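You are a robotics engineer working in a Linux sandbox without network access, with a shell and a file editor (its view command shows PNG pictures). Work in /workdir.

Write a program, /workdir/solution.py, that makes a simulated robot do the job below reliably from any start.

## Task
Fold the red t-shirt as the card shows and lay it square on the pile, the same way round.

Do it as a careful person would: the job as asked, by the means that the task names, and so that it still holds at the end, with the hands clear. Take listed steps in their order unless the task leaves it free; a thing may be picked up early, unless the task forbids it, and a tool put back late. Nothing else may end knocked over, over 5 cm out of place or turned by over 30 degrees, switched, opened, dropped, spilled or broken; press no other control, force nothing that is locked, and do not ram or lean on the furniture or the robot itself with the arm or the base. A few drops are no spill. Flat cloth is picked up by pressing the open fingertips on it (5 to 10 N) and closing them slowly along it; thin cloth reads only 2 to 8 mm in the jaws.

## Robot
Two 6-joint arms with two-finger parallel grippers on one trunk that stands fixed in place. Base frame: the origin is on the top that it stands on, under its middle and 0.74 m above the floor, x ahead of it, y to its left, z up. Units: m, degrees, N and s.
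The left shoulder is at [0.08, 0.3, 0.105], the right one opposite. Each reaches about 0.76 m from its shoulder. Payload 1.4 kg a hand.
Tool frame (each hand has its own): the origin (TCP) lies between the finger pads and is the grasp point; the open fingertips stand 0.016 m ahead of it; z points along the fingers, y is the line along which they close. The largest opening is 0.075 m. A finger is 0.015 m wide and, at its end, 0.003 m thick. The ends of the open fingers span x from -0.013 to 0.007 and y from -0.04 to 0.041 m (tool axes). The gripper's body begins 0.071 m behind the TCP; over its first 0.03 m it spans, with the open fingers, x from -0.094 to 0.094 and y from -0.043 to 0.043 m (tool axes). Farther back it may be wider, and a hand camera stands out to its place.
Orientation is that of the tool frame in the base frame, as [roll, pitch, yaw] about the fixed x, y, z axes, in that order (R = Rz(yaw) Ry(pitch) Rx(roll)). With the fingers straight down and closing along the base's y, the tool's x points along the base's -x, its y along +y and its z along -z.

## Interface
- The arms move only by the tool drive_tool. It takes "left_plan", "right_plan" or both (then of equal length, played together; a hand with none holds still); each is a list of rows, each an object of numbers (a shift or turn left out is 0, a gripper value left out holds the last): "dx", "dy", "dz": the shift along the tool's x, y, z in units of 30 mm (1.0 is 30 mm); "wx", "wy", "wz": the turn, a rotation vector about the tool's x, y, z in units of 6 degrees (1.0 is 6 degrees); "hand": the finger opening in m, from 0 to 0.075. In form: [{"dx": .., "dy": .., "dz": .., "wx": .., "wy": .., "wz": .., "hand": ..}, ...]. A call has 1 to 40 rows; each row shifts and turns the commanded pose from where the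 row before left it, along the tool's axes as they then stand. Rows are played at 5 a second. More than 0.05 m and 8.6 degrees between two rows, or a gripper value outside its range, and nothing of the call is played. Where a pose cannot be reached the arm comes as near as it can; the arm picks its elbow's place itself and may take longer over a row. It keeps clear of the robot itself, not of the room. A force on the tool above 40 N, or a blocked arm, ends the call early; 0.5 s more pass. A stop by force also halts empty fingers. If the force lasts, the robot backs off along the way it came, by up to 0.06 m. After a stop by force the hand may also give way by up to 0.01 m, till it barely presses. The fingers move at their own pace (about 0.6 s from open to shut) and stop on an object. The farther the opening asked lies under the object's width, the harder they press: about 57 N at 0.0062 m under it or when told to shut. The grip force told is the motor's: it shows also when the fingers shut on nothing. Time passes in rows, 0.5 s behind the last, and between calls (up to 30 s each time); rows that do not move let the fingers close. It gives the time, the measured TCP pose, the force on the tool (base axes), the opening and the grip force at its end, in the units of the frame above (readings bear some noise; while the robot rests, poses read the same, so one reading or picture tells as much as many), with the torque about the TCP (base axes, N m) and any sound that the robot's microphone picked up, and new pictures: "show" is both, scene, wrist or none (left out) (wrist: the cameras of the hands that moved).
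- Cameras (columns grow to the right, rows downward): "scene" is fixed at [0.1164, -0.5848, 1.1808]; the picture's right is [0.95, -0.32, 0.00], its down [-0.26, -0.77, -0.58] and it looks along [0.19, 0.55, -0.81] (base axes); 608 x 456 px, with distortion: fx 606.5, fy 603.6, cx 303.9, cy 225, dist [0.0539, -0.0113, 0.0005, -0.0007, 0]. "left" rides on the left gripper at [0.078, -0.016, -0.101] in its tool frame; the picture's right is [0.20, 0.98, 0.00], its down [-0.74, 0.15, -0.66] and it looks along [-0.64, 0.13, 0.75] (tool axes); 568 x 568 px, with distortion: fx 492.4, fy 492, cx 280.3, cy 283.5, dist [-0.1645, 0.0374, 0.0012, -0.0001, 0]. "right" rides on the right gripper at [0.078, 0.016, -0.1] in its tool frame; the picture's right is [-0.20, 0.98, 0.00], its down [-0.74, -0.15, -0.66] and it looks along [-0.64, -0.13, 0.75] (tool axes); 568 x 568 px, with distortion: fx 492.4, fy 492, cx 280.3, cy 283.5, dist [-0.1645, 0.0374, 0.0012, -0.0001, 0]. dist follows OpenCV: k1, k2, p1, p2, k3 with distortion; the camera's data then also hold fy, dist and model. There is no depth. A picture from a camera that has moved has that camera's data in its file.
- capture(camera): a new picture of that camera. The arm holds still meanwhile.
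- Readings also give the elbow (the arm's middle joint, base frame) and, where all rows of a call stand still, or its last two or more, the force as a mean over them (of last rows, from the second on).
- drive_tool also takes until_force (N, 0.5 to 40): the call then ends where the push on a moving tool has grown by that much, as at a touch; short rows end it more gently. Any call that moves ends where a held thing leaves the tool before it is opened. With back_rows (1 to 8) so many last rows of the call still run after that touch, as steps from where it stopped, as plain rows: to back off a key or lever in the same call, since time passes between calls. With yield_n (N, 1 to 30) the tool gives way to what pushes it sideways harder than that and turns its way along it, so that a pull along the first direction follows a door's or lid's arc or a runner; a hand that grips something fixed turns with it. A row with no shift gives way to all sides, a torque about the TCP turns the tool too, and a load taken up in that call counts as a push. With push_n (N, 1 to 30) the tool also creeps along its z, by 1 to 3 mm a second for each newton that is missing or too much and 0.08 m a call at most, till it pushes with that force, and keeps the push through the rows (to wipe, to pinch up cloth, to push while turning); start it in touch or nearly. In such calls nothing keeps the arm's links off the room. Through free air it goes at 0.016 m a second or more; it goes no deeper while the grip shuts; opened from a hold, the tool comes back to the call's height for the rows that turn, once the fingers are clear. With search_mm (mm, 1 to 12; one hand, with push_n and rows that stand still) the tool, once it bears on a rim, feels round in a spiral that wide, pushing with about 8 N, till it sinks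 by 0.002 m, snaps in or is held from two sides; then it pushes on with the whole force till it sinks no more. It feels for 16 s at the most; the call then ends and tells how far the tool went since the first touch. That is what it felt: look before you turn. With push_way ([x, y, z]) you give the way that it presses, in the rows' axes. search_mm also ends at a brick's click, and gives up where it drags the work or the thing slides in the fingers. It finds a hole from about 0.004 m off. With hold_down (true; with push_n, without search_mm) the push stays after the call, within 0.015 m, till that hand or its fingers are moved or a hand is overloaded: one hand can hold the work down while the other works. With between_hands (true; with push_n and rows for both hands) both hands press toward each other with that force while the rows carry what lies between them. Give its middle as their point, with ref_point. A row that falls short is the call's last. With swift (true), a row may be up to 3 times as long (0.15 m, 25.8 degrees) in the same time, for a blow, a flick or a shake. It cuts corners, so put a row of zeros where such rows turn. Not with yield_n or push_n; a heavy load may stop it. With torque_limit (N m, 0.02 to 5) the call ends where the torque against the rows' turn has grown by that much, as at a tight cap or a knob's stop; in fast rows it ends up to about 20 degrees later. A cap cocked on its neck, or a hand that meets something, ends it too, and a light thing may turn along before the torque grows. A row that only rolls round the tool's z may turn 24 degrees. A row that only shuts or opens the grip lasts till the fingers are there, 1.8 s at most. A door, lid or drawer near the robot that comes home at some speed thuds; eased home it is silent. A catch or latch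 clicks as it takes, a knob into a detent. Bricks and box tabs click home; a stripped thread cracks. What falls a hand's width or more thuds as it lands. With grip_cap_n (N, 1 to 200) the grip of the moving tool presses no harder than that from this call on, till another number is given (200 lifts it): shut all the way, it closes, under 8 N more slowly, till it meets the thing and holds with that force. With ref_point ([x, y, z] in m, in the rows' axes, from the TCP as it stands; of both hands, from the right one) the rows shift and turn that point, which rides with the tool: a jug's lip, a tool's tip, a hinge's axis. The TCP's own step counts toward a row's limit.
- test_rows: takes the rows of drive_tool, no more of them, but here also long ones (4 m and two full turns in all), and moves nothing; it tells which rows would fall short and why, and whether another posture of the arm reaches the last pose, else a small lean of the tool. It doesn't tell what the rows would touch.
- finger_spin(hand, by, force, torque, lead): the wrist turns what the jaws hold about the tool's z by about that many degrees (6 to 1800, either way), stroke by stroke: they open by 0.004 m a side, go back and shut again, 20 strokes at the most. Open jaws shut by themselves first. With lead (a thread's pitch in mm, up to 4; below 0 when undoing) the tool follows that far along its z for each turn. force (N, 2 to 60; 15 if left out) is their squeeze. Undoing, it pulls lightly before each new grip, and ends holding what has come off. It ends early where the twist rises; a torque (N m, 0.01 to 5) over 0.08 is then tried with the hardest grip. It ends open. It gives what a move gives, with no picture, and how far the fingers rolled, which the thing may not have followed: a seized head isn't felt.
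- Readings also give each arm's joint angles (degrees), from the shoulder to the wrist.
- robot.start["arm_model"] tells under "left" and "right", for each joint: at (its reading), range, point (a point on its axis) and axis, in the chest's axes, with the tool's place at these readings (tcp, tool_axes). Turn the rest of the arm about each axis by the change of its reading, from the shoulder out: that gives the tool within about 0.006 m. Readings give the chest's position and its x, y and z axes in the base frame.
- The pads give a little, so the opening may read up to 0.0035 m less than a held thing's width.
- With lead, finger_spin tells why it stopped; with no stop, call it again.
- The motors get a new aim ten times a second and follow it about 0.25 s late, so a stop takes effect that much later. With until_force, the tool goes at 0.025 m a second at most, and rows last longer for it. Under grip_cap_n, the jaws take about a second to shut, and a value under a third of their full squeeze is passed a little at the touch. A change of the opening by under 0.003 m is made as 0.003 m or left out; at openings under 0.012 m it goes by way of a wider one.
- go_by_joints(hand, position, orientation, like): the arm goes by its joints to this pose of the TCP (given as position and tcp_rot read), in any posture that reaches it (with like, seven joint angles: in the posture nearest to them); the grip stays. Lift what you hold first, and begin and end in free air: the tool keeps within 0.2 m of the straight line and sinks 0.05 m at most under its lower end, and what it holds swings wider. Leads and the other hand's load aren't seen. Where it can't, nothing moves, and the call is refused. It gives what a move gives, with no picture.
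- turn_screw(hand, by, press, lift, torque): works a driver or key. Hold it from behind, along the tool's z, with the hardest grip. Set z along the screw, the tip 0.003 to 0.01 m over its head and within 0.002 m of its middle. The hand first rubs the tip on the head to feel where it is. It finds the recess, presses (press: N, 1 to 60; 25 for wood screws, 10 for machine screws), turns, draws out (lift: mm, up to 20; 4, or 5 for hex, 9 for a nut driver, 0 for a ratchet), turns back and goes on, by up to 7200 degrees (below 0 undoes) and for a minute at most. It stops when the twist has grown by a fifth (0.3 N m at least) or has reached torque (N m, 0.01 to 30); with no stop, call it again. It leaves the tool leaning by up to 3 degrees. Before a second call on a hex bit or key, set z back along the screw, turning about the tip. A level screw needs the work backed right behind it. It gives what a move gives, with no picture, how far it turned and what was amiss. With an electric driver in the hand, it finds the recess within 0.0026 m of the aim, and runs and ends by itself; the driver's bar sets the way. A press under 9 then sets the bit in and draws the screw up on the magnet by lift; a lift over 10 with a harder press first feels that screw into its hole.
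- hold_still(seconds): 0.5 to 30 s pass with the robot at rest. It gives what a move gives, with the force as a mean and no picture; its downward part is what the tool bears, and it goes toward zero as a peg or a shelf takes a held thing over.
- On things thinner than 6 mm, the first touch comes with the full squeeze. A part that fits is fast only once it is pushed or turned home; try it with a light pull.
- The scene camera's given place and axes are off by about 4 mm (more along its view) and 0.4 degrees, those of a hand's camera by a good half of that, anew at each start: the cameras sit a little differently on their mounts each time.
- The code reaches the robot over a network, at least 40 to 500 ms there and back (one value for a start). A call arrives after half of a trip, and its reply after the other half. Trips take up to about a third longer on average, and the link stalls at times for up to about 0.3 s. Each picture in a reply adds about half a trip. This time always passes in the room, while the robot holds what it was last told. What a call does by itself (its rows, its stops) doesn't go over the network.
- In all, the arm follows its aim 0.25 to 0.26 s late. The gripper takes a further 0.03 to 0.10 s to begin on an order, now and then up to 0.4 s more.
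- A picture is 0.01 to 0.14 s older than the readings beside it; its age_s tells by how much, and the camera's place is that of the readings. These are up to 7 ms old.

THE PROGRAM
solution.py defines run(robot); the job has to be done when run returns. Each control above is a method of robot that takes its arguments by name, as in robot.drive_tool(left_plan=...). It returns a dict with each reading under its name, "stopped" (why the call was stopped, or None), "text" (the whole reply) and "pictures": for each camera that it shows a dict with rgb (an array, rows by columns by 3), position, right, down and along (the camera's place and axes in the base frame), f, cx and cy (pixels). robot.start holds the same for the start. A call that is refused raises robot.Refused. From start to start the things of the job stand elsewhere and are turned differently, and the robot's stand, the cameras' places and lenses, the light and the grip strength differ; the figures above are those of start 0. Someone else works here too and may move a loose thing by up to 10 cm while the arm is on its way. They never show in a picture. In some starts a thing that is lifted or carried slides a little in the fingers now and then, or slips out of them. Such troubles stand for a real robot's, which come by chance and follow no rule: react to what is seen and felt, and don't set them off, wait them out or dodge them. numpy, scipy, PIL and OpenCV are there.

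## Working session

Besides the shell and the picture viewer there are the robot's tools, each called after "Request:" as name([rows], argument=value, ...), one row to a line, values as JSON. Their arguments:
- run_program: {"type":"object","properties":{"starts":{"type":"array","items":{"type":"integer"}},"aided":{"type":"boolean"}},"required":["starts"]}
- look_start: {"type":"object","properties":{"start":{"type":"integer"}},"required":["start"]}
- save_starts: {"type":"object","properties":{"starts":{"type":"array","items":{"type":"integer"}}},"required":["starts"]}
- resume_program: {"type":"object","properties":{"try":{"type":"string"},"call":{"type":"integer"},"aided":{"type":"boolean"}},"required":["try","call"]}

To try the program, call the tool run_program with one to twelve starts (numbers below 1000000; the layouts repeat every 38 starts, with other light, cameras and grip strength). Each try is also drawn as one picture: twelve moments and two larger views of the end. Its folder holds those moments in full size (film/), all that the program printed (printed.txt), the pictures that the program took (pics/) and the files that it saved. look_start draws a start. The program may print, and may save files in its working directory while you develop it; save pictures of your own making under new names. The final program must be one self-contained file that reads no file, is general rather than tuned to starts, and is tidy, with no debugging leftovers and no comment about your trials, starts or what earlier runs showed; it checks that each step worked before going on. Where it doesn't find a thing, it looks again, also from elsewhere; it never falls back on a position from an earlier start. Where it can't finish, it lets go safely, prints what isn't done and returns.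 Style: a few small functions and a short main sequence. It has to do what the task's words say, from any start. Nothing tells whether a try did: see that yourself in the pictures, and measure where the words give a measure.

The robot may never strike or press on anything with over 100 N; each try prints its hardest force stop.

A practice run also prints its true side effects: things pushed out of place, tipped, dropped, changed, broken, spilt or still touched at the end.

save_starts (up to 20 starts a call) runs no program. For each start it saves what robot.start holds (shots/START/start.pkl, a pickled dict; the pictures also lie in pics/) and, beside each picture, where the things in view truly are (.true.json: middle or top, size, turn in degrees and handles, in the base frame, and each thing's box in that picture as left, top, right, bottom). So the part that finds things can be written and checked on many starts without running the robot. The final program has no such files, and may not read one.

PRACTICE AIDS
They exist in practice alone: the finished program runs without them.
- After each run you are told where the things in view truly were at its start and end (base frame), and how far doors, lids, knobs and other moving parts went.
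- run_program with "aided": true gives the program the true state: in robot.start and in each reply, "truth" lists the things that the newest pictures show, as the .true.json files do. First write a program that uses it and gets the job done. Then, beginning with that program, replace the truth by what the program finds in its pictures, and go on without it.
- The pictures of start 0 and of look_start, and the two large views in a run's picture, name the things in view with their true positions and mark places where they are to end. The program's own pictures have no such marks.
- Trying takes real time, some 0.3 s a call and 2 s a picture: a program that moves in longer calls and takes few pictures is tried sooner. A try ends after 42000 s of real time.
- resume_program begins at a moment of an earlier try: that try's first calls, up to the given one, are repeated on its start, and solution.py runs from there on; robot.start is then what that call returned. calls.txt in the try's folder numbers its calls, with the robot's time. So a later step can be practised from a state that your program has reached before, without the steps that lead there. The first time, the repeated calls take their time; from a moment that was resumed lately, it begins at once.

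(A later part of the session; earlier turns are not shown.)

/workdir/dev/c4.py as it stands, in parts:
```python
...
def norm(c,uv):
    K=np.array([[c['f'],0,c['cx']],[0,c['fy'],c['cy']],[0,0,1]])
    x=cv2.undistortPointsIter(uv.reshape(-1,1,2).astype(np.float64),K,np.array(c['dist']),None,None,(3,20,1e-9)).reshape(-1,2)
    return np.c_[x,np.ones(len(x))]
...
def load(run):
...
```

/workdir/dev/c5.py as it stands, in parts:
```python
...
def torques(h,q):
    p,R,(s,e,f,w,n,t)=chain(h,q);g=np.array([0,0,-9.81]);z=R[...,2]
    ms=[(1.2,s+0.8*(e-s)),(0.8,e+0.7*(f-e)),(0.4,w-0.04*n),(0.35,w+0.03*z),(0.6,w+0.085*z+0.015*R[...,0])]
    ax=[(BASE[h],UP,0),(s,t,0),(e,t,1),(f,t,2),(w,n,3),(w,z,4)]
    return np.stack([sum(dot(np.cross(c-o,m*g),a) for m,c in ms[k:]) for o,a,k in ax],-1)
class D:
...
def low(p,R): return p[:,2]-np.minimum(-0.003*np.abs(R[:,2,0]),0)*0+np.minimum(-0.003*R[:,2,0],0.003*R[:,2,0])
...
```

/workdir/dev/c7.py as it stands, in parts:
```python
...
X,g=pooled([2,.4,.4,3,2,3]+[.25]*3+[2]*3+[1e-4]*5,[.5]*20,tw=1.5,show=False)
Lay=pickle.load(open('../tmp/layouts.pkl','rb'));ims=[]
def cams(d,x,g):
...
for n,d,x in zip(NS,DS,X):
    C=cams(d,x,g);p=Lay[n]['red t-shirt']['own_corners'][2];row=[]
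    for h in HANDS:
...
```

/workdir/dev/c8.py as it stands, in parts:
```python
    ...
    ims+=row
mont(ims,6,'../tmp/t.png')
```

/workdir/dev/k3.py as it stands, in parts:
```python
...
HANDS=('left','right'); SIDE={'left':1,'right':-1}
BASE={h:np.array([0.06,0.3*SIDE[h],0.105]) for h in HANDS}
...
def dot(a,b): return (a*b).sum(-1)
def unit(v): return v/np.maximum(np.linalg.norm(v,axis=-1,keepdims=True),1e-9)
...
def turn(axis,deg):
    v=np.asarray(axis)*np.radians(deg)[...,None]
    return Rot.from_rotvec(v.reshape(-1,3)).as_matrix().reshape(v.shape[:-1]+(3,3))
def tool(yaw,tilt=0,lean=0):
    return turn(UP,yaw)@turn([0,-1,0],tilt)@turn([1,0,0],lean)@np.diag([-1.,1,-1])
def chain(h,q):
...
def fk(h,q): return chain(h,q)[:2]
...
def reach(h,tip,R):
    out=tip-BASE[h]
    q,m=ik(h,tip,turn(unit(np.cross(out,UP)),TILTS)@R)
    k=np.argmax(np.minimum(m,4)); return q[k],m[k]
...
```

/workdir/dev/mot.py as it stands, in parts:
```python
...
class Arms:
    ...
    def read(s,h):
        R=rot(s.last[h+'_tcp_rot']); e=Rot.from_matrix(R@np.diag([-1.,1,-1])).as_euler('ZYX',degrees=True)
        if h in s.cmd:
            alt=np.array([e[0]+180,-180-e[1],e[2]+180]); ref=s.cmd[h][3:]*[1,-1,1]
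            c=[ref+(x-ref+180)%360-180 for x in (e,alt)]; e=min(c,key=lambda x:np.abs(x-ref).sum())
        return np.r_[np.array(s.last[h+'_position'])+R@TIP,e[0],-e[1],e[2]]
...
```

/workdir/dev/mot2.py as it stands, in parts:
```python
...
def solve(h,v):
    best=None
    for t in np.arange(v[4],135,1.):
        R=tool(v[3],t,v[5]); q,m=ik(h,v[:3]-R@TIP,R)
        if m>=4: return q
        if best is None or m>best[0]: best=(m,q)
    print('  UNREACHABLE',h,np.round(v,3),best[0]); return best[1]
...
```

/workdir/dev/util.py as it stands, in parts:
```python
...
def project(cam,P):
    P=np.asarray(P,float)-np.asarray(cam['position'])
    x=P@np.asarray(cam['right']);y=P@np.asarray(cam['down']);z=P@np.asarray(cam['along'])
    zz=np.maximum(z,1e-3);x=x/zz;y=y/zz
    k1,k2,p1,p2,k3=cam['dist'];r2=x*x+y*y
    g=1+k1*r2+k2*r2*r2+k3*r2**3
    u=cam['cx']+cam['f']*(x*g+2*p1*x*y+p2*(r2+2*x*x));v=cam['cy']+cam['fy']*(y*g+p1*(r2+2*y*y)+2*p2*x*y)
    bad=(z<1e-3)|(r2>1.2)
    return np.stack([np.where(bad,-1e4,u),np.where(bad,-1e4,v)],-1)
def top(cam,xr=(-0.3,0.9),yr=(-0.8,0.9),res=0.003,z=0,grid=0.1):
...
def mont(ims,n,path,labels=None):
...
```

View /workdir/tmp/t.png

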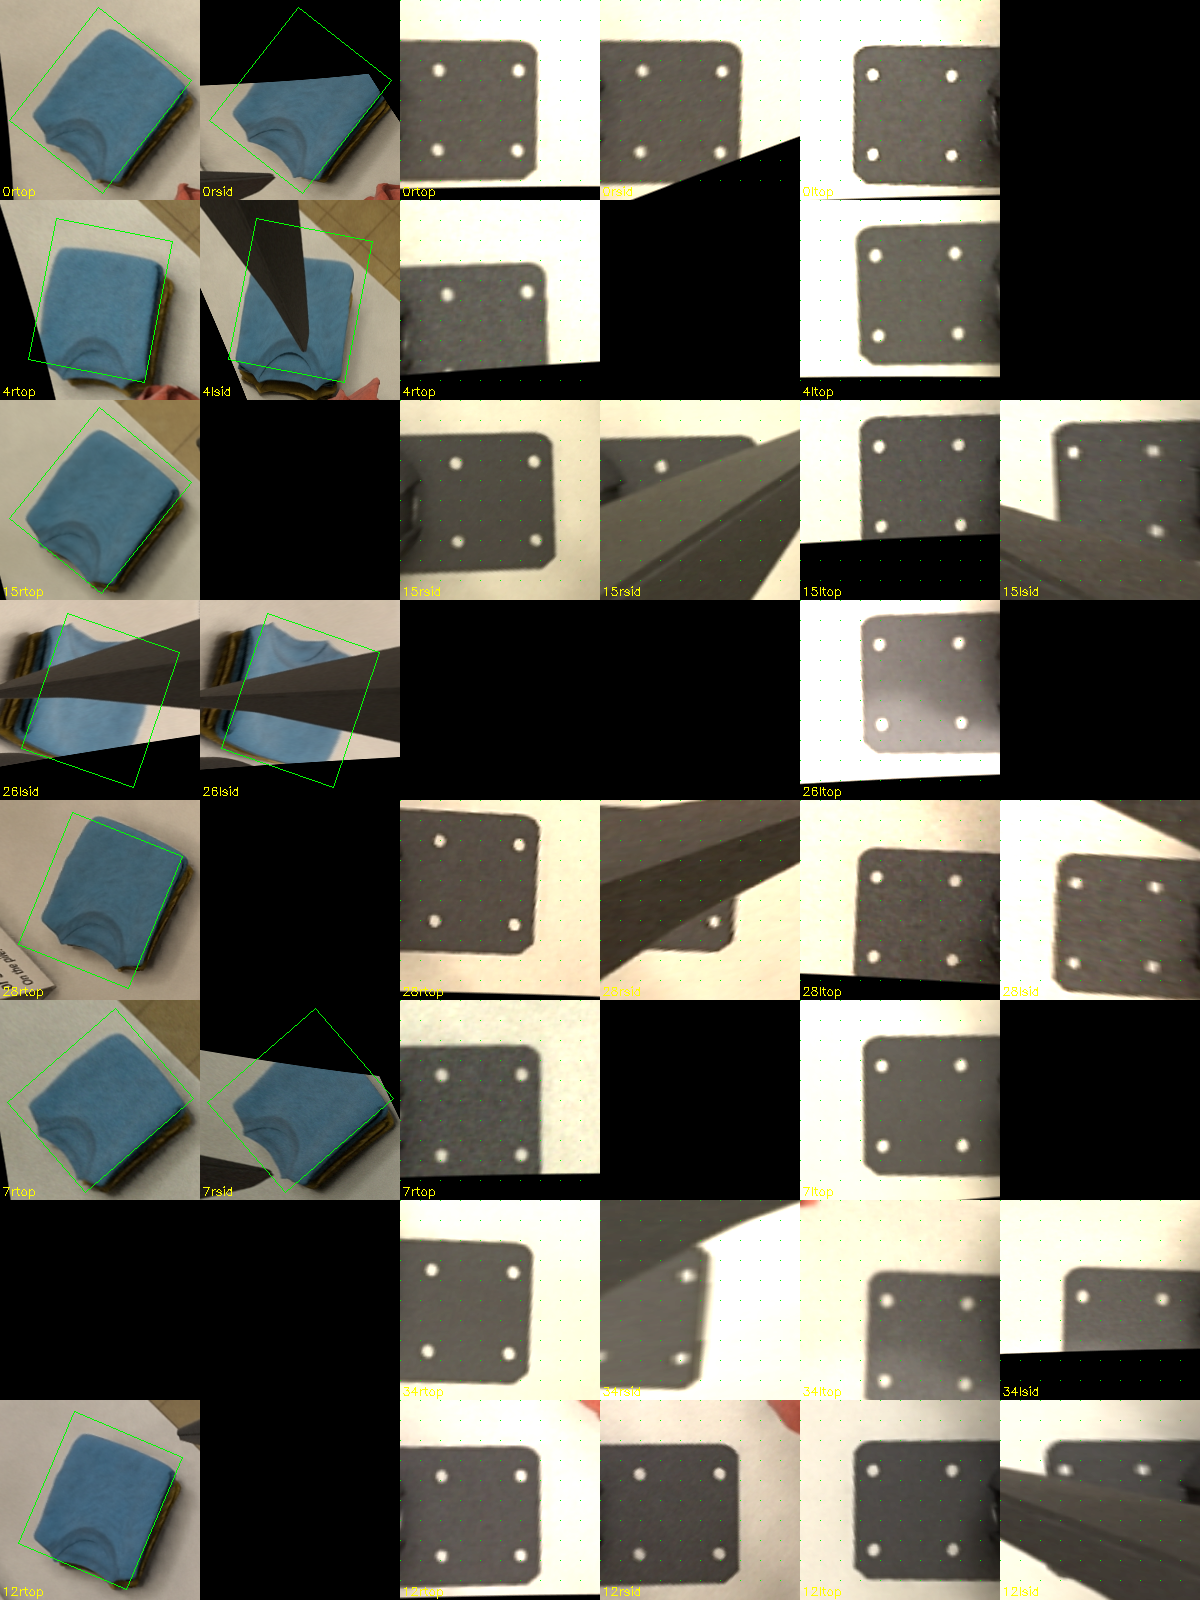

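```bash
cd /workdir/dev; cat > c9.py <<'E'
import c5
from c5 import *
# per arm: off6 camrot3 campos3 basetilt2 basepos3 dpos6 =23 ; global: comp6 sign6 way6 basecomp2 alpha6
NA,NG=23,26
def pose(h,q,tau,way,x,g):
    e=g[:6]*tau+g[6:12]*np.tanh(tau/0.05)+g[12:18]*way
    R=fk(h,q+x[:6]+e)[1]; p,R1=fk(h,q+x[:6]*(1+g[20:26])+e+x[17:23]); p=p-R1@TIP+R@TIP
    a=np.radians(q[:,0]);m=tau[:,1]
    B=turn(np.stack([x[12]-g[18]*m*np.sin(a),x[13]+g[19]*m*np.cos(a),0*a],-1),np.ones(len(a)));o=BASE[h]*[1,1,0]
    return o+x[14:17]/1000+np.einsum('nij,nj->ni',B,p-o),B@R
def poses(d,x,g):
    P=np.zeros((len(d.V),3));A=np.zeros((len(d.V),3,3));tz=[]
    for n,h in enumerate(HANDS):
        k,q,cp,cR,tau,way,tq,tt=d.G[h];y=x[NA*n:NA*n+NA]
        p,R=pose(h,q,tau,way,y,g);P[k]=p+np.einsum('nij,nj->ni',R,cp+y[9:12]/1000);A[k]=R@cR@turn(y[6:9],1)
        tz.append(low(*pose(h,tq,tt,0*tq,y,g))*1000)
    return P,A,np.concatenate(tz)
def resid(d,x,g):
    P,A,tz=poses(d,x,g)
    t=unit(P[d.J]-P[d.I]);a=np.einsum('nij,nj->ni',A[d.I],d.a);b=np.einsum('nij,nj->ni',A[d.J],d.b)
    na,nb=np.cross(t,a),np.cross(t,b)
    return dot(na,b)/np.sqrt(dot(na,na)+dot(nb,nb)+1e-4)*490,tz
NS=(0,4,15,26,28,7,34,12);DS=[D(n) for n in NS];Z=1e-4
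def pooled(pa,pg,tw=1.5,own=None,its=12,show=True):
    sc=np.r_[pa,pa,own if own is not None else [Z]*NG];pg=np.array(pg);N=len(sc);Y=np.zeros((len(DS),N));g=np.zeros(NG)
    def f(d,y,g):
        x=y*sc;e,tz=resid(d,x[:2*NA],g*pg+x[2*NA:]);return np.r_[e,tz]
    for it in range(its):
        S=np.eye(NG);b=-g.copy();keep=[];tot=[];TZ=[];cost=g@g
        for d,y in zip(DS,Y):
            r=f(d,y,g);nt=len(d.T);c=max(0.5,8/2**it)
            w=np.r_[0.5/np.sqrt(1+(r[:-nt]/c)**2),[tw]*nt]
            J=np.array([(f(d,y+1e-3*e,g)-r)/1e-3 if s>1e-3 else 0*r for e,s in zip(np.eye(N),sc)]).T*w[:,None];K=np.array([(f(d,y,g+1e-3*e)-r)/1e-3 if s>1e-3 else 0*r for e,s in zip(np.eye(NG),pg)]).T*w[:,None]
            H=np.linalg.inv(J.T@J+np.eye(N));u=-J.T@(r*w)-y;C=J.T@K
            S+=K.T@K-C.T@H@C;b+=-K.T@(r*w)-C.T@H@u;keep.append((H,u,C));tot.append(np.percentile(np.abs(r[:-nt]),[50,90]));TZ.append(r[-nt:]);cost+=y@y+0.0625*np.log1p((r[:-nt]/.5)**2).sum()+tw**2*(r[-nt:]**2).sum()
        dg=np.linalg.solve(S,b);g+=dg
        for y,(H,u,C) in zip(Y,keep): y+=H@(u-C@dg)
    print('cost',cost,'res',np.mean(tot,0),'touch rms',np.sqrt(np.mean(np.concatenate(TZ)**2)));print('G',(g*pg))
    X=Y*sc
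    if show:
        for x in X: print(x[:NA][sc[:NA]>1e-3],'|',x[NA:2*NA][sc[:NA]>1e-3],'|',x[2*NA:][sc[2*NA:]>1e-3])
    return X,g*pg
if __name__=='__main__':
    pooled([2,1,1,3,2,3]+[.25]*3+[2]*3+[Z]*11,[.5]*20+[1]*6)
    pooled([2,1,1,3,2,3]+[.25]*3+[Z]*3+[Z]*2+[10]*3+[Z]*6,[.5]*20+[Z]*6)
    pooled([2,1,1,3,2,3]+[.25]*3+[Z]*3+[Z]*5+[2]*6,[.5]*20+[Z]*6)
E
time python3 c9.py
```

```text
cost 1895.9765354538597 res [0.46 1.47] touch rms 0.6329348958120709
G [ 0.    0.22  0.18  0.46 -0.92  0.06  0.    0.27 -0.4   0.15 -0.    0.05 -0.14 -0.05 -0.03 -0.02 -0.07 -0.08 -0.13 -0.21  0.05  0.46 -0.14  0.12  0.24  0.25]
[-0.33 -0.71  0.81 -0.76  0.17 -4.09  0.15 -0.02 -0.05  0.15 -0.08 -2.61] | [-0.26 -0.23 -0.01  0.47  0.96  0.4   0.34 -0.08 -0.11  2.54  1.22  1.61] | []
[ 1.64 -0.24  0.15  1.65 -0.28  1.42 -0.32 -0.07 -0.04  1.83 -0.33 -0.86] | [ 1.95 -0.29 -0.52 -1.9   0.03 -1.93 -0.06 -0.16 -0.16 -2.29 -0.13 -1.53] | []
[-0.07 -0.1  -0.82  0.5   2.9  -1.81  0.19 -0.12 -0.2   3.87  1.13  0.43] | [ 1.77 -0.27 -1.08 -1.96 -1.3  -2.86  0.11 -0.05 -0.13  1.41  1.46  1.03] | []
[ 0.72 -0.35 -0.27  0.13  0.32 -3.78 -0.02  0.06 -0.05  0.31  1.12  0.37] | [ 0.84 -0.25 -0.67 -2.07  0.24 -2.29  0.21  0.05  0.1  -1.83 -1.99  2.65] | []
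[-1.64 -0.32 -0.75 -3.37 -1.49 -0.83 -0.08 -0.12 -0.05  0.43 -1.09  3.34] | [-2.91  0.04 -0.76  3.58  1.37 -0.03  0.03 -0.31 -0.21 -0.45 -1.07  2.15] | []
[-0.08 -0.44  0.16  0.42  1.16 -8.53  0.18  0.09  0.03  1.55 -0.86 -0.29] | [ 0.46 -0.11 -0.4  -0.64  0.39  0.44  0.19 -0.04  0.02  0.13 -1.06 -2.33] | []
[-2.33 -0.49 -0.06 -1.42  0.08 -2.57 -0.15  0.07 -0.05 -0.92  1.97  0.55] | [-1.87 -0.22  0.78  3.53  0.4  -0.38  0.13  0.27  0.22 -1.95 -0.17 -1.98] | []
[ 0.52 -0.78  0.94  0.34 -1.03 -1.09  0.15  0.    0.06  2.79 -1.24 -3.98] | [ 0.08 -0.27 -0.26  0.3   1.6   0.77 -0.1   0.09 -0.02  3.13  2.46 -4.51] | []
cost 1994.9598772467284 res [0.47 1.48] touch rms 0.5971060263060648
G [ 0.    0.41  0.15  0.61 -0.92  0.06  0.    0.33 -0.54  0.22 -0.02  0.07 -0.15 -0.05 -0.02 -0.03 -0.08 -0.09 -0.32 -0.39  0.    0.    0.    0.    0.    0.  ]
[-0.28 -0.05  0.23 -0.34  0.13 -4.11 -0.11 -0.18 -0.17 -0.37 -2.41  4.05] | [-0.43 -0.38 -0.21  0.92  1.04  0.48  0.58  0.08 -0.2   0.7   3.45 -2.32] | []
[ 0.9  -0.42 -0.41  2.38 -0.2   1.51 -0.38 -0.1   0.1   5.27 -9.94 -3.94] | [ 0.52 -0.51 -0.46 -1.69 -0.04 -2.29 -0.17 -0.27 -0.08 -5.28  9.95 -1.78] | []
[-0.51 -0.75 -0.3   0.98  2.96 -0.99  0.31  0.24 -0.28  4.73 -6.52 -3.56] | [ 0.83 -0.66  0.07 -2.36 -1.29 -2.55  0.04  0.17 -0.38 -4.73  6.52  1.36] | []
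[-0.04 -0.73 -0.22  0.35  0.42 -3.67 -0.07  0.18 -0.12  2.45 -2.92 -2.46] | [ 0.41 -0.35  0.63 -2.68  0.25 -2.81 -0.09 -0.49  0.42 -2.46  2.92  4.09] | []
[-1.39 -0.11  0.53 -4.76 -1.43 -1.91  0.1  -0.4   0.32 -4.92  0.28  6.86] | [-2.24 -0.35 -1.02  4.04  1.65 -0.48  0.06 -0.5   0.11  4.94 -0.3  -6.14] | []
[-0.77 -0.81 -0.04  0.83  1.28 -9.4   0.27 -0.55  0.71  3.62 -2.59 -3.17] | [-0.27 -0.37 -0.16 -0.65  0.37  0.19 -0.04 -0.21  0.05 -3.59  2.55 -1.43] | []
[-1.24 -0.87  0.61 -1.76  0.18 -2.21 -0.38  0.41 -0.37 -7.   -1.46  0.37] | [-0.52 -0.42 -0.36  4.75  0.57 -0.45 -0.29  0.38  0.13  6.99  1.48 -5.46] | []
[ 0.25 -0.87  0.73  0.59 -0.79 -1.32  0.25 -0.13  0.14  0.65 -1.92  0.42] | [-0.24 -0.4  -1.78  1.67  1.49  1.47  0.11  0.59 -0.54 -0.65  1.92 -7.72] | []
cost 2027.3806880681118 res [0.49 1.67] touch rms 0.6294333444792595
G [ 0.    0.23  0.12  0.56 -0.62  0.06  0.    0.33 -0.27  0.52 -0.02  0.06 -0.15 -0.05 -0.03 -0.03 -0.07 -0.07 -0.13 -0.21  0.    0.    0.    0.    0.    0.  ]
[-0.57 -0.26 -0.03 -0.89  0.17 -4.27 -0.08 -0.16 -0.09 -0.55 -0.6   0.35  0.05  0.17 -1.33] | [-0.54 -0.26  0.04 -0.08  0.71  0.23  0.6  -0.18 -0.15 -0.01 -0.49  0.7   0.52  1.59  1.27] | []
[ 1.05 -0.13  0.07  0.8   0.15  1.43 -0.09  0.01  0.   -0.13 -0.42  0.37  0.47 -1.18 -0.49] | [ 0.99 -0.22 -0.31 -2.57 -0.24 -2.14 -0.06 -0.14 -0.2   1.17 -0.07 -0.41 -0.33  0.09  0.61] | []
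[-0.17 -0.23 -0.22 -0.34  3.32 -1.78  0.62 -0.06 -0.33  0.16 -0.15 -0.12  0.61 -0.78  2.22] | [ 1.72 -0.44 -0.41 -2.81 -1.39 -3.05  0.23 -0.08 -0.06  0.14 -0.22 -0.12  0.29  0.33  0.81] | []
[ 0.91 -0.25 -0.09 -0.58  0.41 -3.57  0.01  0.09 -0.02 -0.3  -0.48  0.17  0.26 -0.02  0.43] | [ 0.66 -0.33 -0.15 -2.89  0.54 -2.55  0.06  0.07  0.14  0.55 -0.44  0.26 -0.42 -0.88 -2.56] | []
[-0.97 -0.4  -0.33 -3.71 -1.18 -0.49  0.09 -0.09  0.04 -0.61 -0.23  0.04 -0.29 -1.93 -2.16] | [-2.4  -0.04 -0.06  2.35  1.63  0.1   0.04 -0.26 -0.13 -0.13 -0.14 -0.21  1.06 -0.41 -1.39] | []
[ 0.21 -0.24  0.08 -0.28  1.35 -8.51  0.34  0.03  0.06 -0.14 -0.73  0.53  0.09 -0.18 -2.84] | [ 0.41 -0.19 -0.14 -1.33  0.35  0.27  0.14 -0.06  0.01  0.08 -0.2   0.01 -0.02 -0.19 -1.18] | []
[-2.   -0.31 -0.06 -1.9   0.06 -2.33 -0.31  0.04 -0.04 -0.39 -0.62  0.35 -0.25 -0.01  1.61] | [-1.99  0.17  0.35  3.33  0.53 -0.59 -0.3   0.3   0.17 -0.   -0.47  0.24  0.33 -0.2   0.31] | []
[-0.04 -0.19  0.28 -0.01 -0.64 -0.85  0.35  0.04 -0.02 -0.07 -1.19  0.71 -0.43 -0.09 -1.47] | [-0.18 -0.24 -0.1  -0.24  1.04  0.67  0.02 -0.04 -0.08 -0.16 -0.34  0.22  0.52  1.72  3.1 ] | []
real	0m21.116s
user	0m41.481s
sys	0m0.280s
```

```bash
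cd /workdir/dev; cat > c10.py <<'E'
from c9 import *
import c9
PG=[Z,.5,.5,.5,.5,Z]+[Z,Z,Z,.5,Z,Z]+[.5]*6+[.5,.5]+[Z]*6
X,g=pooled([2,.25,.25,3,2,3]+[.25]*3+[2]*3+[Z]*2+[4,4,Z]+[Z]*6,PG,show=True,own=[Z]*9+[.7]+[Z]*16)
def single(d,pa,own,tw=0):
    sc=np.r_[pa,pa,own];N=len(sc);y=np.zeros(N);nt=len(d.T)
    f=lambda y:np.concatenate(resid(d,(y*sc)[:2*NA],g+(y*sc)[2*NA:]))
    for it in range(10):
        r=f(y);w=np.r_[0.4/np.sqrt(1+(r[:-nt]/max(0.5,8/2**it))**2),[tw]*nt]
        J=np.array([(f(y+1e-3*e)-r)/1e-3 if s>1e-3 else 0*r for e,s in zip(np.eye(N),sc)]).T*w[:,None]
        y+=np.linalg.solve(J.T@J+np.eye(N),-J.T@(r*w)-y)
    return y*sc
def tips(x):
    out=[]
    for n,h in enumerate(HANDS):
        q=np.array([reach(h,np.array(p),tool(az(h,p)+a))[0] for p in([.3,.1,0],[.15,0,0],[.45,.15,0],[.3,-.1,0]) for a in(-50,50)])
        out.append(pose(h,q,torques(h,q),0*q,x[NA*n:NA*n+NA],g+x[2*NA:])[0])
    return np.concatenate(out)
def aligned(a,b):
    ca,cb=a.mean(0)*[1,1,0],b.mean(0)*[1,1,0];u,v=a-ca,b-cb
    th=np.arctan2(np.cross(u,v)[:,2].sum(),(u*v)[:,:2].sum());return (u@turn(UP,np.degrees(th)).T-v)*1000
for name,keep in (('allviews',lambda V,i:V[i]['tag']!='ove'),('top+3',lambda V,i:V[i]['tag']=='top' or [j for j,v in enumerate(V) if v['h']==V[i]['h']].index(i) in(5,6,7))):
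  for pname,pa,own in (('tight',[2,.2,.2,3,2,3]+[.25]*3+[2]*3+[Z]*11,[Z]*NG),('base',[2,.2,.2,3,2,3]+[.25]*3+[2]*3+[Z]*2+[4,4,Z]+[Z]*6,[Z]*NG),('base,nocam',[2,.1,.1,3,2,3]+[.25]*3+[1]*3+[Z]*2+[4,4,Z]+[Z]*6,[Z]*NG)):
    print(name,pname);o=[]
    for n,d,xf in zip(NS,DS,X):
        x=single(D(n,keep),pa,own);e,tz=resid(d,x[:2*NA],g+x[2*NA:]);dd=aligned(tips(x),tips(xf))
        o.append([np.median(np.abs(e)),np.abs(tz).max(),np.linalg.norm(dd[:,:2],axis=1).max(),np.abs(dd[:,2]).max()])
    print(np.array(o).T)
E
time python3 c10.py
```

```text
cost 1885.5721827201514 res [0.43 1.45] touch rms 0.6527709665734889
G [ 0.    0.28  0.06  0.39 -0.89  0.    0.    0.    0.    0.53  0.    0.   -0.13 -0.05 -0.03 -0.04 -0.08 -0.1  -0.19 -0.26  0.    0.    0.    0.    0.    0.  ]
[-0.29 -0.19  0.04  0.38 -0.03 -4.17  0.03  0.02  0.02  0.18 -1.19 -2.39 -0.07 -0.26] | [-0.24  0.02  0.09  1.02  0.96  0.38  0.36 -0.1  -0.12  2.55  1.35  0.61  0.07  0.26] | [-0.81]
[ 1.18  0.03  0.16  0.91  0.14  1.39 -0.2  -0.03 -0.01  0.68 -0.18 -1.65  1.61 -7.65] | [ 1.25 -0.14 -0.18 -2.76  0.07 -2.07 -0.08 -0.1  -0.07 -1.26 -0.92 -2.16 -1.61  7.66] | [0.63]
[-0.02 -0.15 -0.02 -0.47  2.94 -1.44  0.2  -0.11 -0.17  2.11  1.18 -1.46  1.42 -4.63] | [ 1.44 -0.35 -0.24 -3.23 -1.17 -2.85  0.1  -0.07 -0.11  0.07  0.85 -1.12 -1.42  4.63] | [0.79]
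[ 0.69 -0.12 -0.11  0.23  0.38 -3.73  0.05  0.04 -0.04 -0.65  0.75  0.56  0.36 -0.95] | [ 0.79 -0.01 -0.43 -2.24  0.2  -2.07  0.12 -0.15 -0.11 -2.44 -1.25  3.48 -0.36  0.95] | [-0.23]
[-1.76 -0.22 -0.31 -2.8  -1.57 -1.74  0.06 -0.13 -0.05 -0.33 -1.52  0.42 -2.18  1.32] | [-2.33  0.13 -0.02  4.32  1.4  -0.09  0.11 -0.29 -0.21 -0.74 -0.96  1.89  2.18 -1.32] | [-1.36]
[-0.21 -0.15  0.07 -0.26  1.24 -8.65  0.24  0.05  0.05  0.88 -2.2  -0.48  0.47 -0.66] | [ 0.4   0.05 -0.06 -1.65  0.44  0.45  0.18 -0.03  0.03 -0.27 -1.11 -2.56 -0.47  0.66] | [0.64]
[-2.13 -0.27 -0.05 -2.83  0.21 -2.69 -0.12  0.05 -0.04 -1.42  1.68  0.14 -1.67 -0.35] | [-1.54  0.23  0.32  2.51  0.52 -0.46 -0.08  0.22  0.17 -1.73  0.21  0.03  1.67  0.35] | [1.29]
[ 0.41 -0.17  0.06  0.62 -1.07 -1.23  0.08 -0.    0.05  3.87 -1.63 -4.26  0.02  0.42] | [ 0.14 -0.05 -0.13 -0.08  1.64  0.83 -0.11  0.1  -0.01  3.35  2.58 -5.05 -0.02 -0.42] | [0.09]
allviews tight
[[0.58 0.58 0.45 0.45 0.64 0.39 0.45 0.37]
 [3.3  2.1  3.69 4.25 2.76 1.71 1.91 3.89]
 [1.23 6.87 3.03 1.81 1.27 0.69 0.43 0.98]
 [2.78 1.24 3.61 3.35 2.45 0.48 1.34 2.31]]
allviews base
[[0.57 0.49 0.35 0.44 0.6  0.39 0.45 0.35]
 [3.36 2.17 3.82 4.1  2.27 1.66 1.88 3.86]
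 [1.07 0.68 0.72 1.5  1.21 0.49 0.38 0.99]
 [2.85 1.31 3.74 3.18 1.87 0.43 1.24 2.27]]
allviews base,nocam
[[0.61 0.52 0.36 0.44 0.61 0.4  0.48 0.43]
 [2.23 2.28 4.33 3.09 3.18 2.01 2.52 3.23]
 [1.18 1.33 0.84 1.28 1.19 0.65 0.43 1.11]
 [1.67 1.56 4.3  2.57 2.81 0.78 2.7  1.59]]
top+3 tight
[[0.91 0.59 0.86 0.74 0.71 0.5  0.64 0.6 ]
 [2.52 2.64 4.58 4.28 3.44 1.92 3.26 2.51]
 [1.76 8.13 4.59 2.87 2.   1.6  2.35 1.14]
 [2.15 2.05 4.04 3.69 3.21 0.83 3.19 0.93]]
top+3 base
[[0.94 0.59 0.72 0.74 0.73 0.49 0.67 0.59]
 [2.51 2.63 4.76 4.23 3.24 1.92 3.26 2.5 ]
 [1.82 7.8  2.41 2.61 1.52 1.53 2.48 1.09]
 [2.15 2.05 4.41 3.62 3.05 0.82 3.2  0.92]]
top+3 base,nocam
[[1.05 0.62 0.75 0.8  0.84 0.5  0.68 0.73]
 [2.   2.66 4.66 3.78 3.4  2.1  3.52 2.5 ]
 [2.03 7.95 2.55 3.29 1.7  1.37 1.81 1.35]
 [1.71 2.06 4.25 2.81 3.25 0.97 3.41 1.04]]
real	0m22.843s
user	0m44.662s
sys	0m0.442s
```

```bash
cd /workdir/dev; cat > c11.py <<'E'
from c9 import *
from util import mont
PG=[Z,.5,.5,Z,Z,Z]+[Z]*6+[.5]*6+[.5,.5]+[Z]*6
X,g=pooled([2,.25,.25,3,2,3]+[.25]*3+[2]*3+[Z]*2+[4,4,Z]+[Z]*6,PG,show=False)
rows=[]
for n,d,x in zip(NS,DS,X):
    nv=len(d.V);q0={h:d.G[h][1].copy() for h in HANDS};sc=np.r_[[2,.25,.25,3,2,3]+[.25]*3+[2]*3+[Z]*2+[4,4,Z]+[Z]*6];sc=np.r_[sc,sc,[0.1,.6,.6,.6]*nv];N=len(sc);nt=len(d.T)
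    def f(y):
        z=y*sc;dv=z[2*NA:].reshape(nv,4)
        for h in HANDS:
            G=list(d.G[h]);G[1]=q0[h].copy();G[1][:,[0,3,4,5]]+=dv[G[0]];d.G[h]=G
        return np.concatenate(resid(d,z[:2*NA],g))
    y=np.r_[x[:2*NA]/sc[:2*NA],np.zeros(4*nv)]
    for it in range(7):
        r=f(y);w=np.r_[0.6/np.sqrt(1+(r[:-nt]/max(0.4,2/2**it))**2),[0.3]*nt]
        J=np.array([(f(y+1e-3*e)-r)/1e-3 if s>1e-3 else 0*r for e,s in zip(np.eye(N),sc)]).T*w[:,None]
        H=np.linalg.inv(J.T@J+np.eye(N));y+=H@(-J.T@(r*w)-y)
    print(n,np.percentile(np.abs(f(y)[:-nt]),[50,90]),(y*sc)[[0,23,14,15]])
    dv=(y*sc)[2*NA:].reshape(nv,4);cnt=np.bincount(np.r_[d.I,d.J],minlength=nv)
    for h in HANDS:
        k=[j for j,i in enumerate(d.G[h][0]) if cnt[i]>60];i=np.array(d.G[h][0])[k];rows.append((n,h,d.G[h][4][k],d.G[h][5][k],dv[i],q0[h][k]))
pickle.dump(rows,open('../tmp/rows.pkl','wb'))
ims=[]
for j,rng in ((3,2.5),(4,1.2),(5,.3)):
    for n,h,tau,way,dv,q in rows:
        im=np.full((150,200,3),255,np.uint8);cv2.line(im,(100,0),(100,150),(200,)*3);cv2.line(im,(0,75),(200,75),(200,)*3)
        for a,b,w in zip(tau[:,j],dv[:,j-2],way[:,j]): cv2.circle(im,(int(100+a/rng*100),int(75-b*50)),2,(255,0,0) if w>0 else (0,0,255),-1)
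        cv2.putText(im,f'{n}{h[0]} J{j+1}',(2,12),0,.4,(0,0,0));cv2.rectangle(im,(0,0),(199,149),(0,0,0));ims.append(im)
mont(ims,8,'../tmp/t.png')
E
time python3 c11.py
```

```text
cost 2057.7997029172834 res [0.48 1.58] touch rms 0.6538701574611874
G [ 0.    0.2   0.1   0.    0.    0.    0.    0.    0.    0.    0.    0.   -0.13 -0.07 -0.05 -0.04 -0.07 -0.09 -0.12 -0.19  0.    0.    0.    0.    0.    0.  ]
0 [0.23 0.76] [-0.47 -0.33 -0.31 -0.37]
4 [0.23 0.79] [ 0.59  1.54  0.81 -3.28]
15 [0.21 0.64] [ 0.09  1.37  0.64 -3.94]
26 [0.19 0.6 ] [0.58 1.14 0.68 1.45]
28 [0.25 0.91] [-2.1  -2.62 -1.81  0.89]
7 [0.19 0.66] [ 0.11  0.39  0.19 -0.42]
34 [0.2  0.63] [-1.78 -1.76 -1.38 -0.37]
12 [0.19 0.64] [ 0.8  -0.23  0.26  0.09]
real	0m15.067s
user	0m25.516s
sys	0m0.160s
```

View /workdir/tmp/t.png

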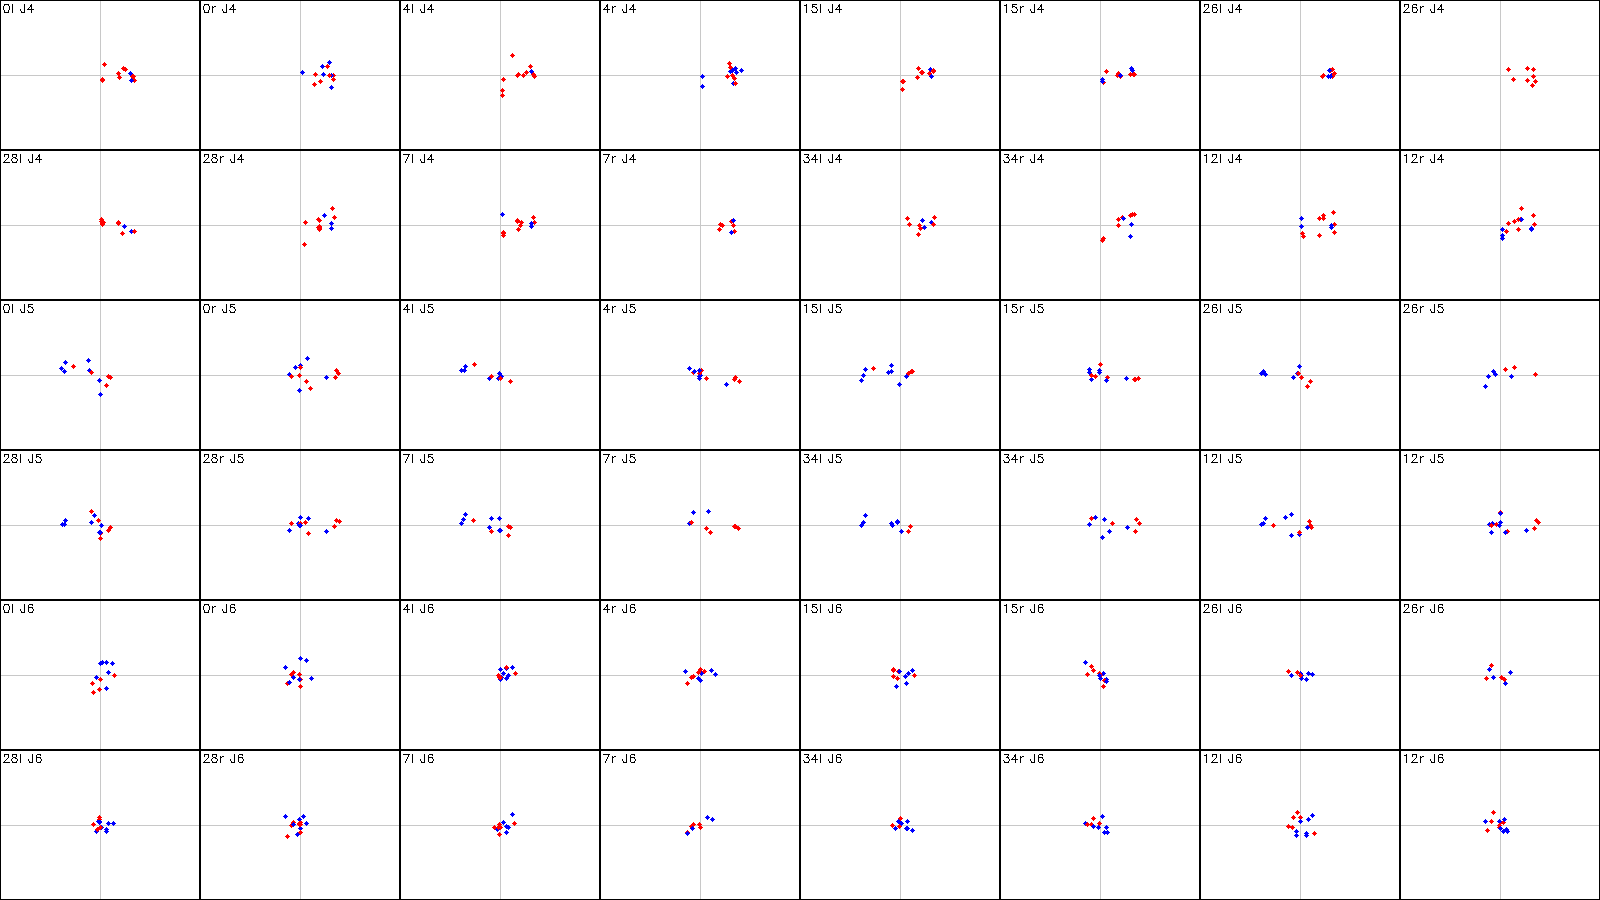

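```bash
cd /workdir/dev; cat > c12.py <<'E'
import c9
from c9 import *
def levers(h,q):
    p,R,(s,e,f,w,n,t)=chain(h,q);c=w+0.06*R[...,2]
    return np.stack([dot(np.cross(c-o,-UP),a) for o,a in ((s,UP),(s,t),(e,t),(f,t),(w,n),(w,R[...,2]))],-1)
for d in DS:
    for h in HANDS:
        G=list(d.G[h]);G[4]=levers(h,G[1])*10;G[7]=levers(h,G[6])*10;d.G[h]=G
def pose(h,q,tau,way,x,g):
    e=g[:6]*tau+g[12:18]*way+g[20:26]
    e[:,1]+=g[18]*tau[:,1]*np.sin(np.radians(q[:,0]))**2
    p,R=fk(h,q+x[:6]+e)
    return p+x[14:17]/1000+UP*g[6]/1000,R
c9.pose=pose
PA=[2,.15,.15,3,2,3]+[.25]*3+[1.5]*3+[Z]*2+[4,4,Z]+[Z]*6
for PG in ([Z,1,1,1,1,Z]+[2]+[Z]*5+[.5]*6+[.5,Z]+[Z,1,1,Z,Z,Z],[Z,1,Z,1,1,Z]+[Z]+[Z]*5+[.5]*6+[.5,Z]+[Z]*6):
  X,g=pooled(PA,PG,show=False)
  exec('def single'+open('c10.py').read().split('def single')[1].split('for name,keep')[0].replace('torques(h,q)','10*levers(h,q)'))
  o=[]
  for n,d,xf in zip(NS,DS,X):
    e=D(n,lambda V,i:V[i]['tag']!='ove');e.G=d.G
    x=single(e,PA,[Z]*NG);e,tz=resid(d,x[:2*NA],g+x[2*NA:]);dd=aligned(tips(x),tips(xf))
    o.append([np.median(np.abs(e)),np.abs(tz).max(),tz.mean(),np.linalg.norm(dd[:,:2],axis=1).max(),np.abs(dd[:,2]).max()])
  print(np.array(o).T)
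E
time python3 c12.py
```

```text
cost 1998.1258314076756 res [0.45 1.56] touch rms 0.6605160621798882
G [ 0.   -0.03  0.5   0.02 -0.88  0.   -0.34  0.    0.    0.    0.    0.   -0.14 -0.04 -0.04 -0.03 -0.07 -0.09  0.19  0.    0.   -0.01 -1.08  0.    0.    0.  ]
[[ 0.57  0.51  0.34  0.41  0.59  0.41  0.51  0.37]
 [ 1.87  2.82  3.35  3.03  1.89  1.76  2.92  2.84]
 [-0.9   1.   -1.61 -1.87 -0.55  0.02  1.57 -0.51]
 [ 0.57  0.47  0.47  0.84  0.82  0.25  0.79  1.34]
 [ 1.25  1.95  2.85  2.34  1.52  0.52  3.11  1.09]]
cost 2036.453341291935 res [0.46 1.57] touch rms 0.7459086418401175
G [ 0.    0.02  0.    0.35 -1.08  0.    0.    0.    0.    0.    0.    0.   -0.14 -0.03 -0.03 -0.05 -0.07 -0.11  0.17  0.    0.    0.    0.    0.    0.    0.  ]
[[ 0.58  0.53  0.36  0.42  0.57  0.41  0.51  0.38]
 [ 2.14  2.67  2.91  3.3   2.3   1.78  2.76  3.22]
 [-0.98  0.99 -1.67 -1.99 -0.61  0.18  1.46 -0.66]
 [ 0.71  0.67  0.38  0.62  0.93  0.21  0.73  1.83]
 [ 1.55  1.84  2.66  2.61  1.92  0.68  2.71  1.45]]
real	0m11.478s
user	0m22.431s
sys	0m0.232s
```

```bash
cd /workdir/dev; cat > c13.py <<'E'
exec(open('c12.py').read().split('PA=[')[0])
from util import *
PA=[.5,.15,.15,3,2,3]+[.25]*3+[1.5]*3+[Z]*2+[8,8,Z]+[Z]*6
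X,g=pooled(PA,[Z,1,Z,1,1,Z]+[Z]+[Z]*5+[.5]*6+[.5,Z]+[Z]*6,show=True)
Lay=pickle.load(open('../tmp/layouts.pkl','rb'));out={}
for n,d,x in zip(NS,DS,X):
    P,A,_=poses(d,x[:2*NA],g);out[n]=[{**v['c'],'h':v['h'],'tag':v['tag'],'position':p,'right':a[:,0],'down':a[:,1],'along':a[:,2]} for v,p,a in zip(d.V,P,A)]
pickle.dump(out,open('../tmp/cams008.pkl','wb'))
ims=[]
for n,ks in ((0,(0,15)),(7,(1,16)),(12,(0,15))):
  t=Lay[n]['red t-shirt'];c=t['centre']
  for k in ks:
    im=top(out[n][k],(c[0]-.15,c[0]+.15),(c[1]-.15,c[1]+.15),0.0006,0.005,0).copy()
    for j,p in enumerate(t['own_corners']+[t['neck']]):
        u=(int((c[1]+.15-p[1])/.0006),int((c[0]+.15-p[0])/.0006));cv2.drawMarker(im,u,(0,255,0),0,10);cv2.putText(im,'0123N'[j],u,0,.6,(0,255,0),2)
    ims.append(im)
mont(ims,3,'../tmp/t.png')
E
python3 c13.py
```

```text
cost 2042.456550466454 res [0.47 1.57] touch rms 0.7465155311317309
G [ 0.    0.02  0.    0.36 -1.08  0.    0.    0.    0.    0.    0.    0.   -0.14 -0.03 -0.03 -0.05 -0.07 -0.11  0.17  0.    0.    0.    0.    0.    0.    0.  ]
[-0.07 -0.09  0.07  0.23  0.03 -4.29  0.12  0.04  0.11  0.11 -1.53 -0.76 -1.6   2.41] | [ 0.01  0.11  0.1   1.01  0.82  0.33  0.47 -0.07 -0.11  3.08  1.23  1.64  1.61 -2.4 ] | []
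[ 0.09  0.16  0.14  2.37  0.22  1.46 -0.07 -0.05 -0.05  1.32 -0.02 -1.57  7.36 -5.08] | [ 0.21 -0.07 -0.07 -1.46 -0.22 -1.85  0.03 -0.02 -0.04 -0.72 -0.   -1.66 -7.36  5.08] | []
[-0.63 -0.06  0.06  1.04  2.93 -1.53  0.2  -0.04 -0.11  2.67  0.59 -0.65  4.78 -2.09] | [ 0.83 -0.27 -0.14 -1.69 -1.2  -2.76  0.13 -0.04 -0.12  0.45  0.89 -0.1  -4.78  2.09] | []
[-0.02 -0.07 -0.01  0.76  0.42 -3.73  0.05  0.04 -0.04  0.28  0.38  1.54  3.62  1.84] | [ 0.16 -0.05 -0.11 -1.86  0.2  -2.    0.14 -0.17 -0.1  -1.45 -1.    4.29 -3.63 -1.83] | []
[  0.02  -0.16  -0.17  -3.45  -1.6   -1.79   0.04  -0.12   0.02   0.05  -1.72   2.27 -11.57   4.  ] | [-0.49  0.18  0.07  3.61  1.25 -0.03  0.19 -0.33 -0.24  0.18 -0.57  2.77 11.57 -4.  ] | []
[-0.21 -0.    0.07  1.12  1.4  -8.66  0.39  0.05  0.14  1.39 -2.41 -0.05  1.04  1.6 ] | [ 0.25  0.1   0.04 -0.33  0.3   0.37  0.25 -0.02  0.07  0.61 -1.1  -1.38 -1.01 -1.64] | []
[ -0.59  -0.13  -0.02  -0.85   0.37  -2.74  -0.08   0.06  -0.07  -0.3    1.41   0.62 -10.5    2.78] | [ 0.16  0.34  0.3   4.48  0.5  -0.32  0.15  0.26  0.19 -0.65  0.27 -1.25 10.5  -2.78] | []
[ 0.24 -0.03  0.07  1.59 -0.97 -1.16  0.07  0.04  0.14  4.3  -1.98 -3.    1.45  2.2 ] | [-0.18  0.01 -0.01  0.76  1.59  0.91 -0.07  0.13 -0.06  3.53  2.61 -3.45 -1.45 -2.2 ] | []
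```

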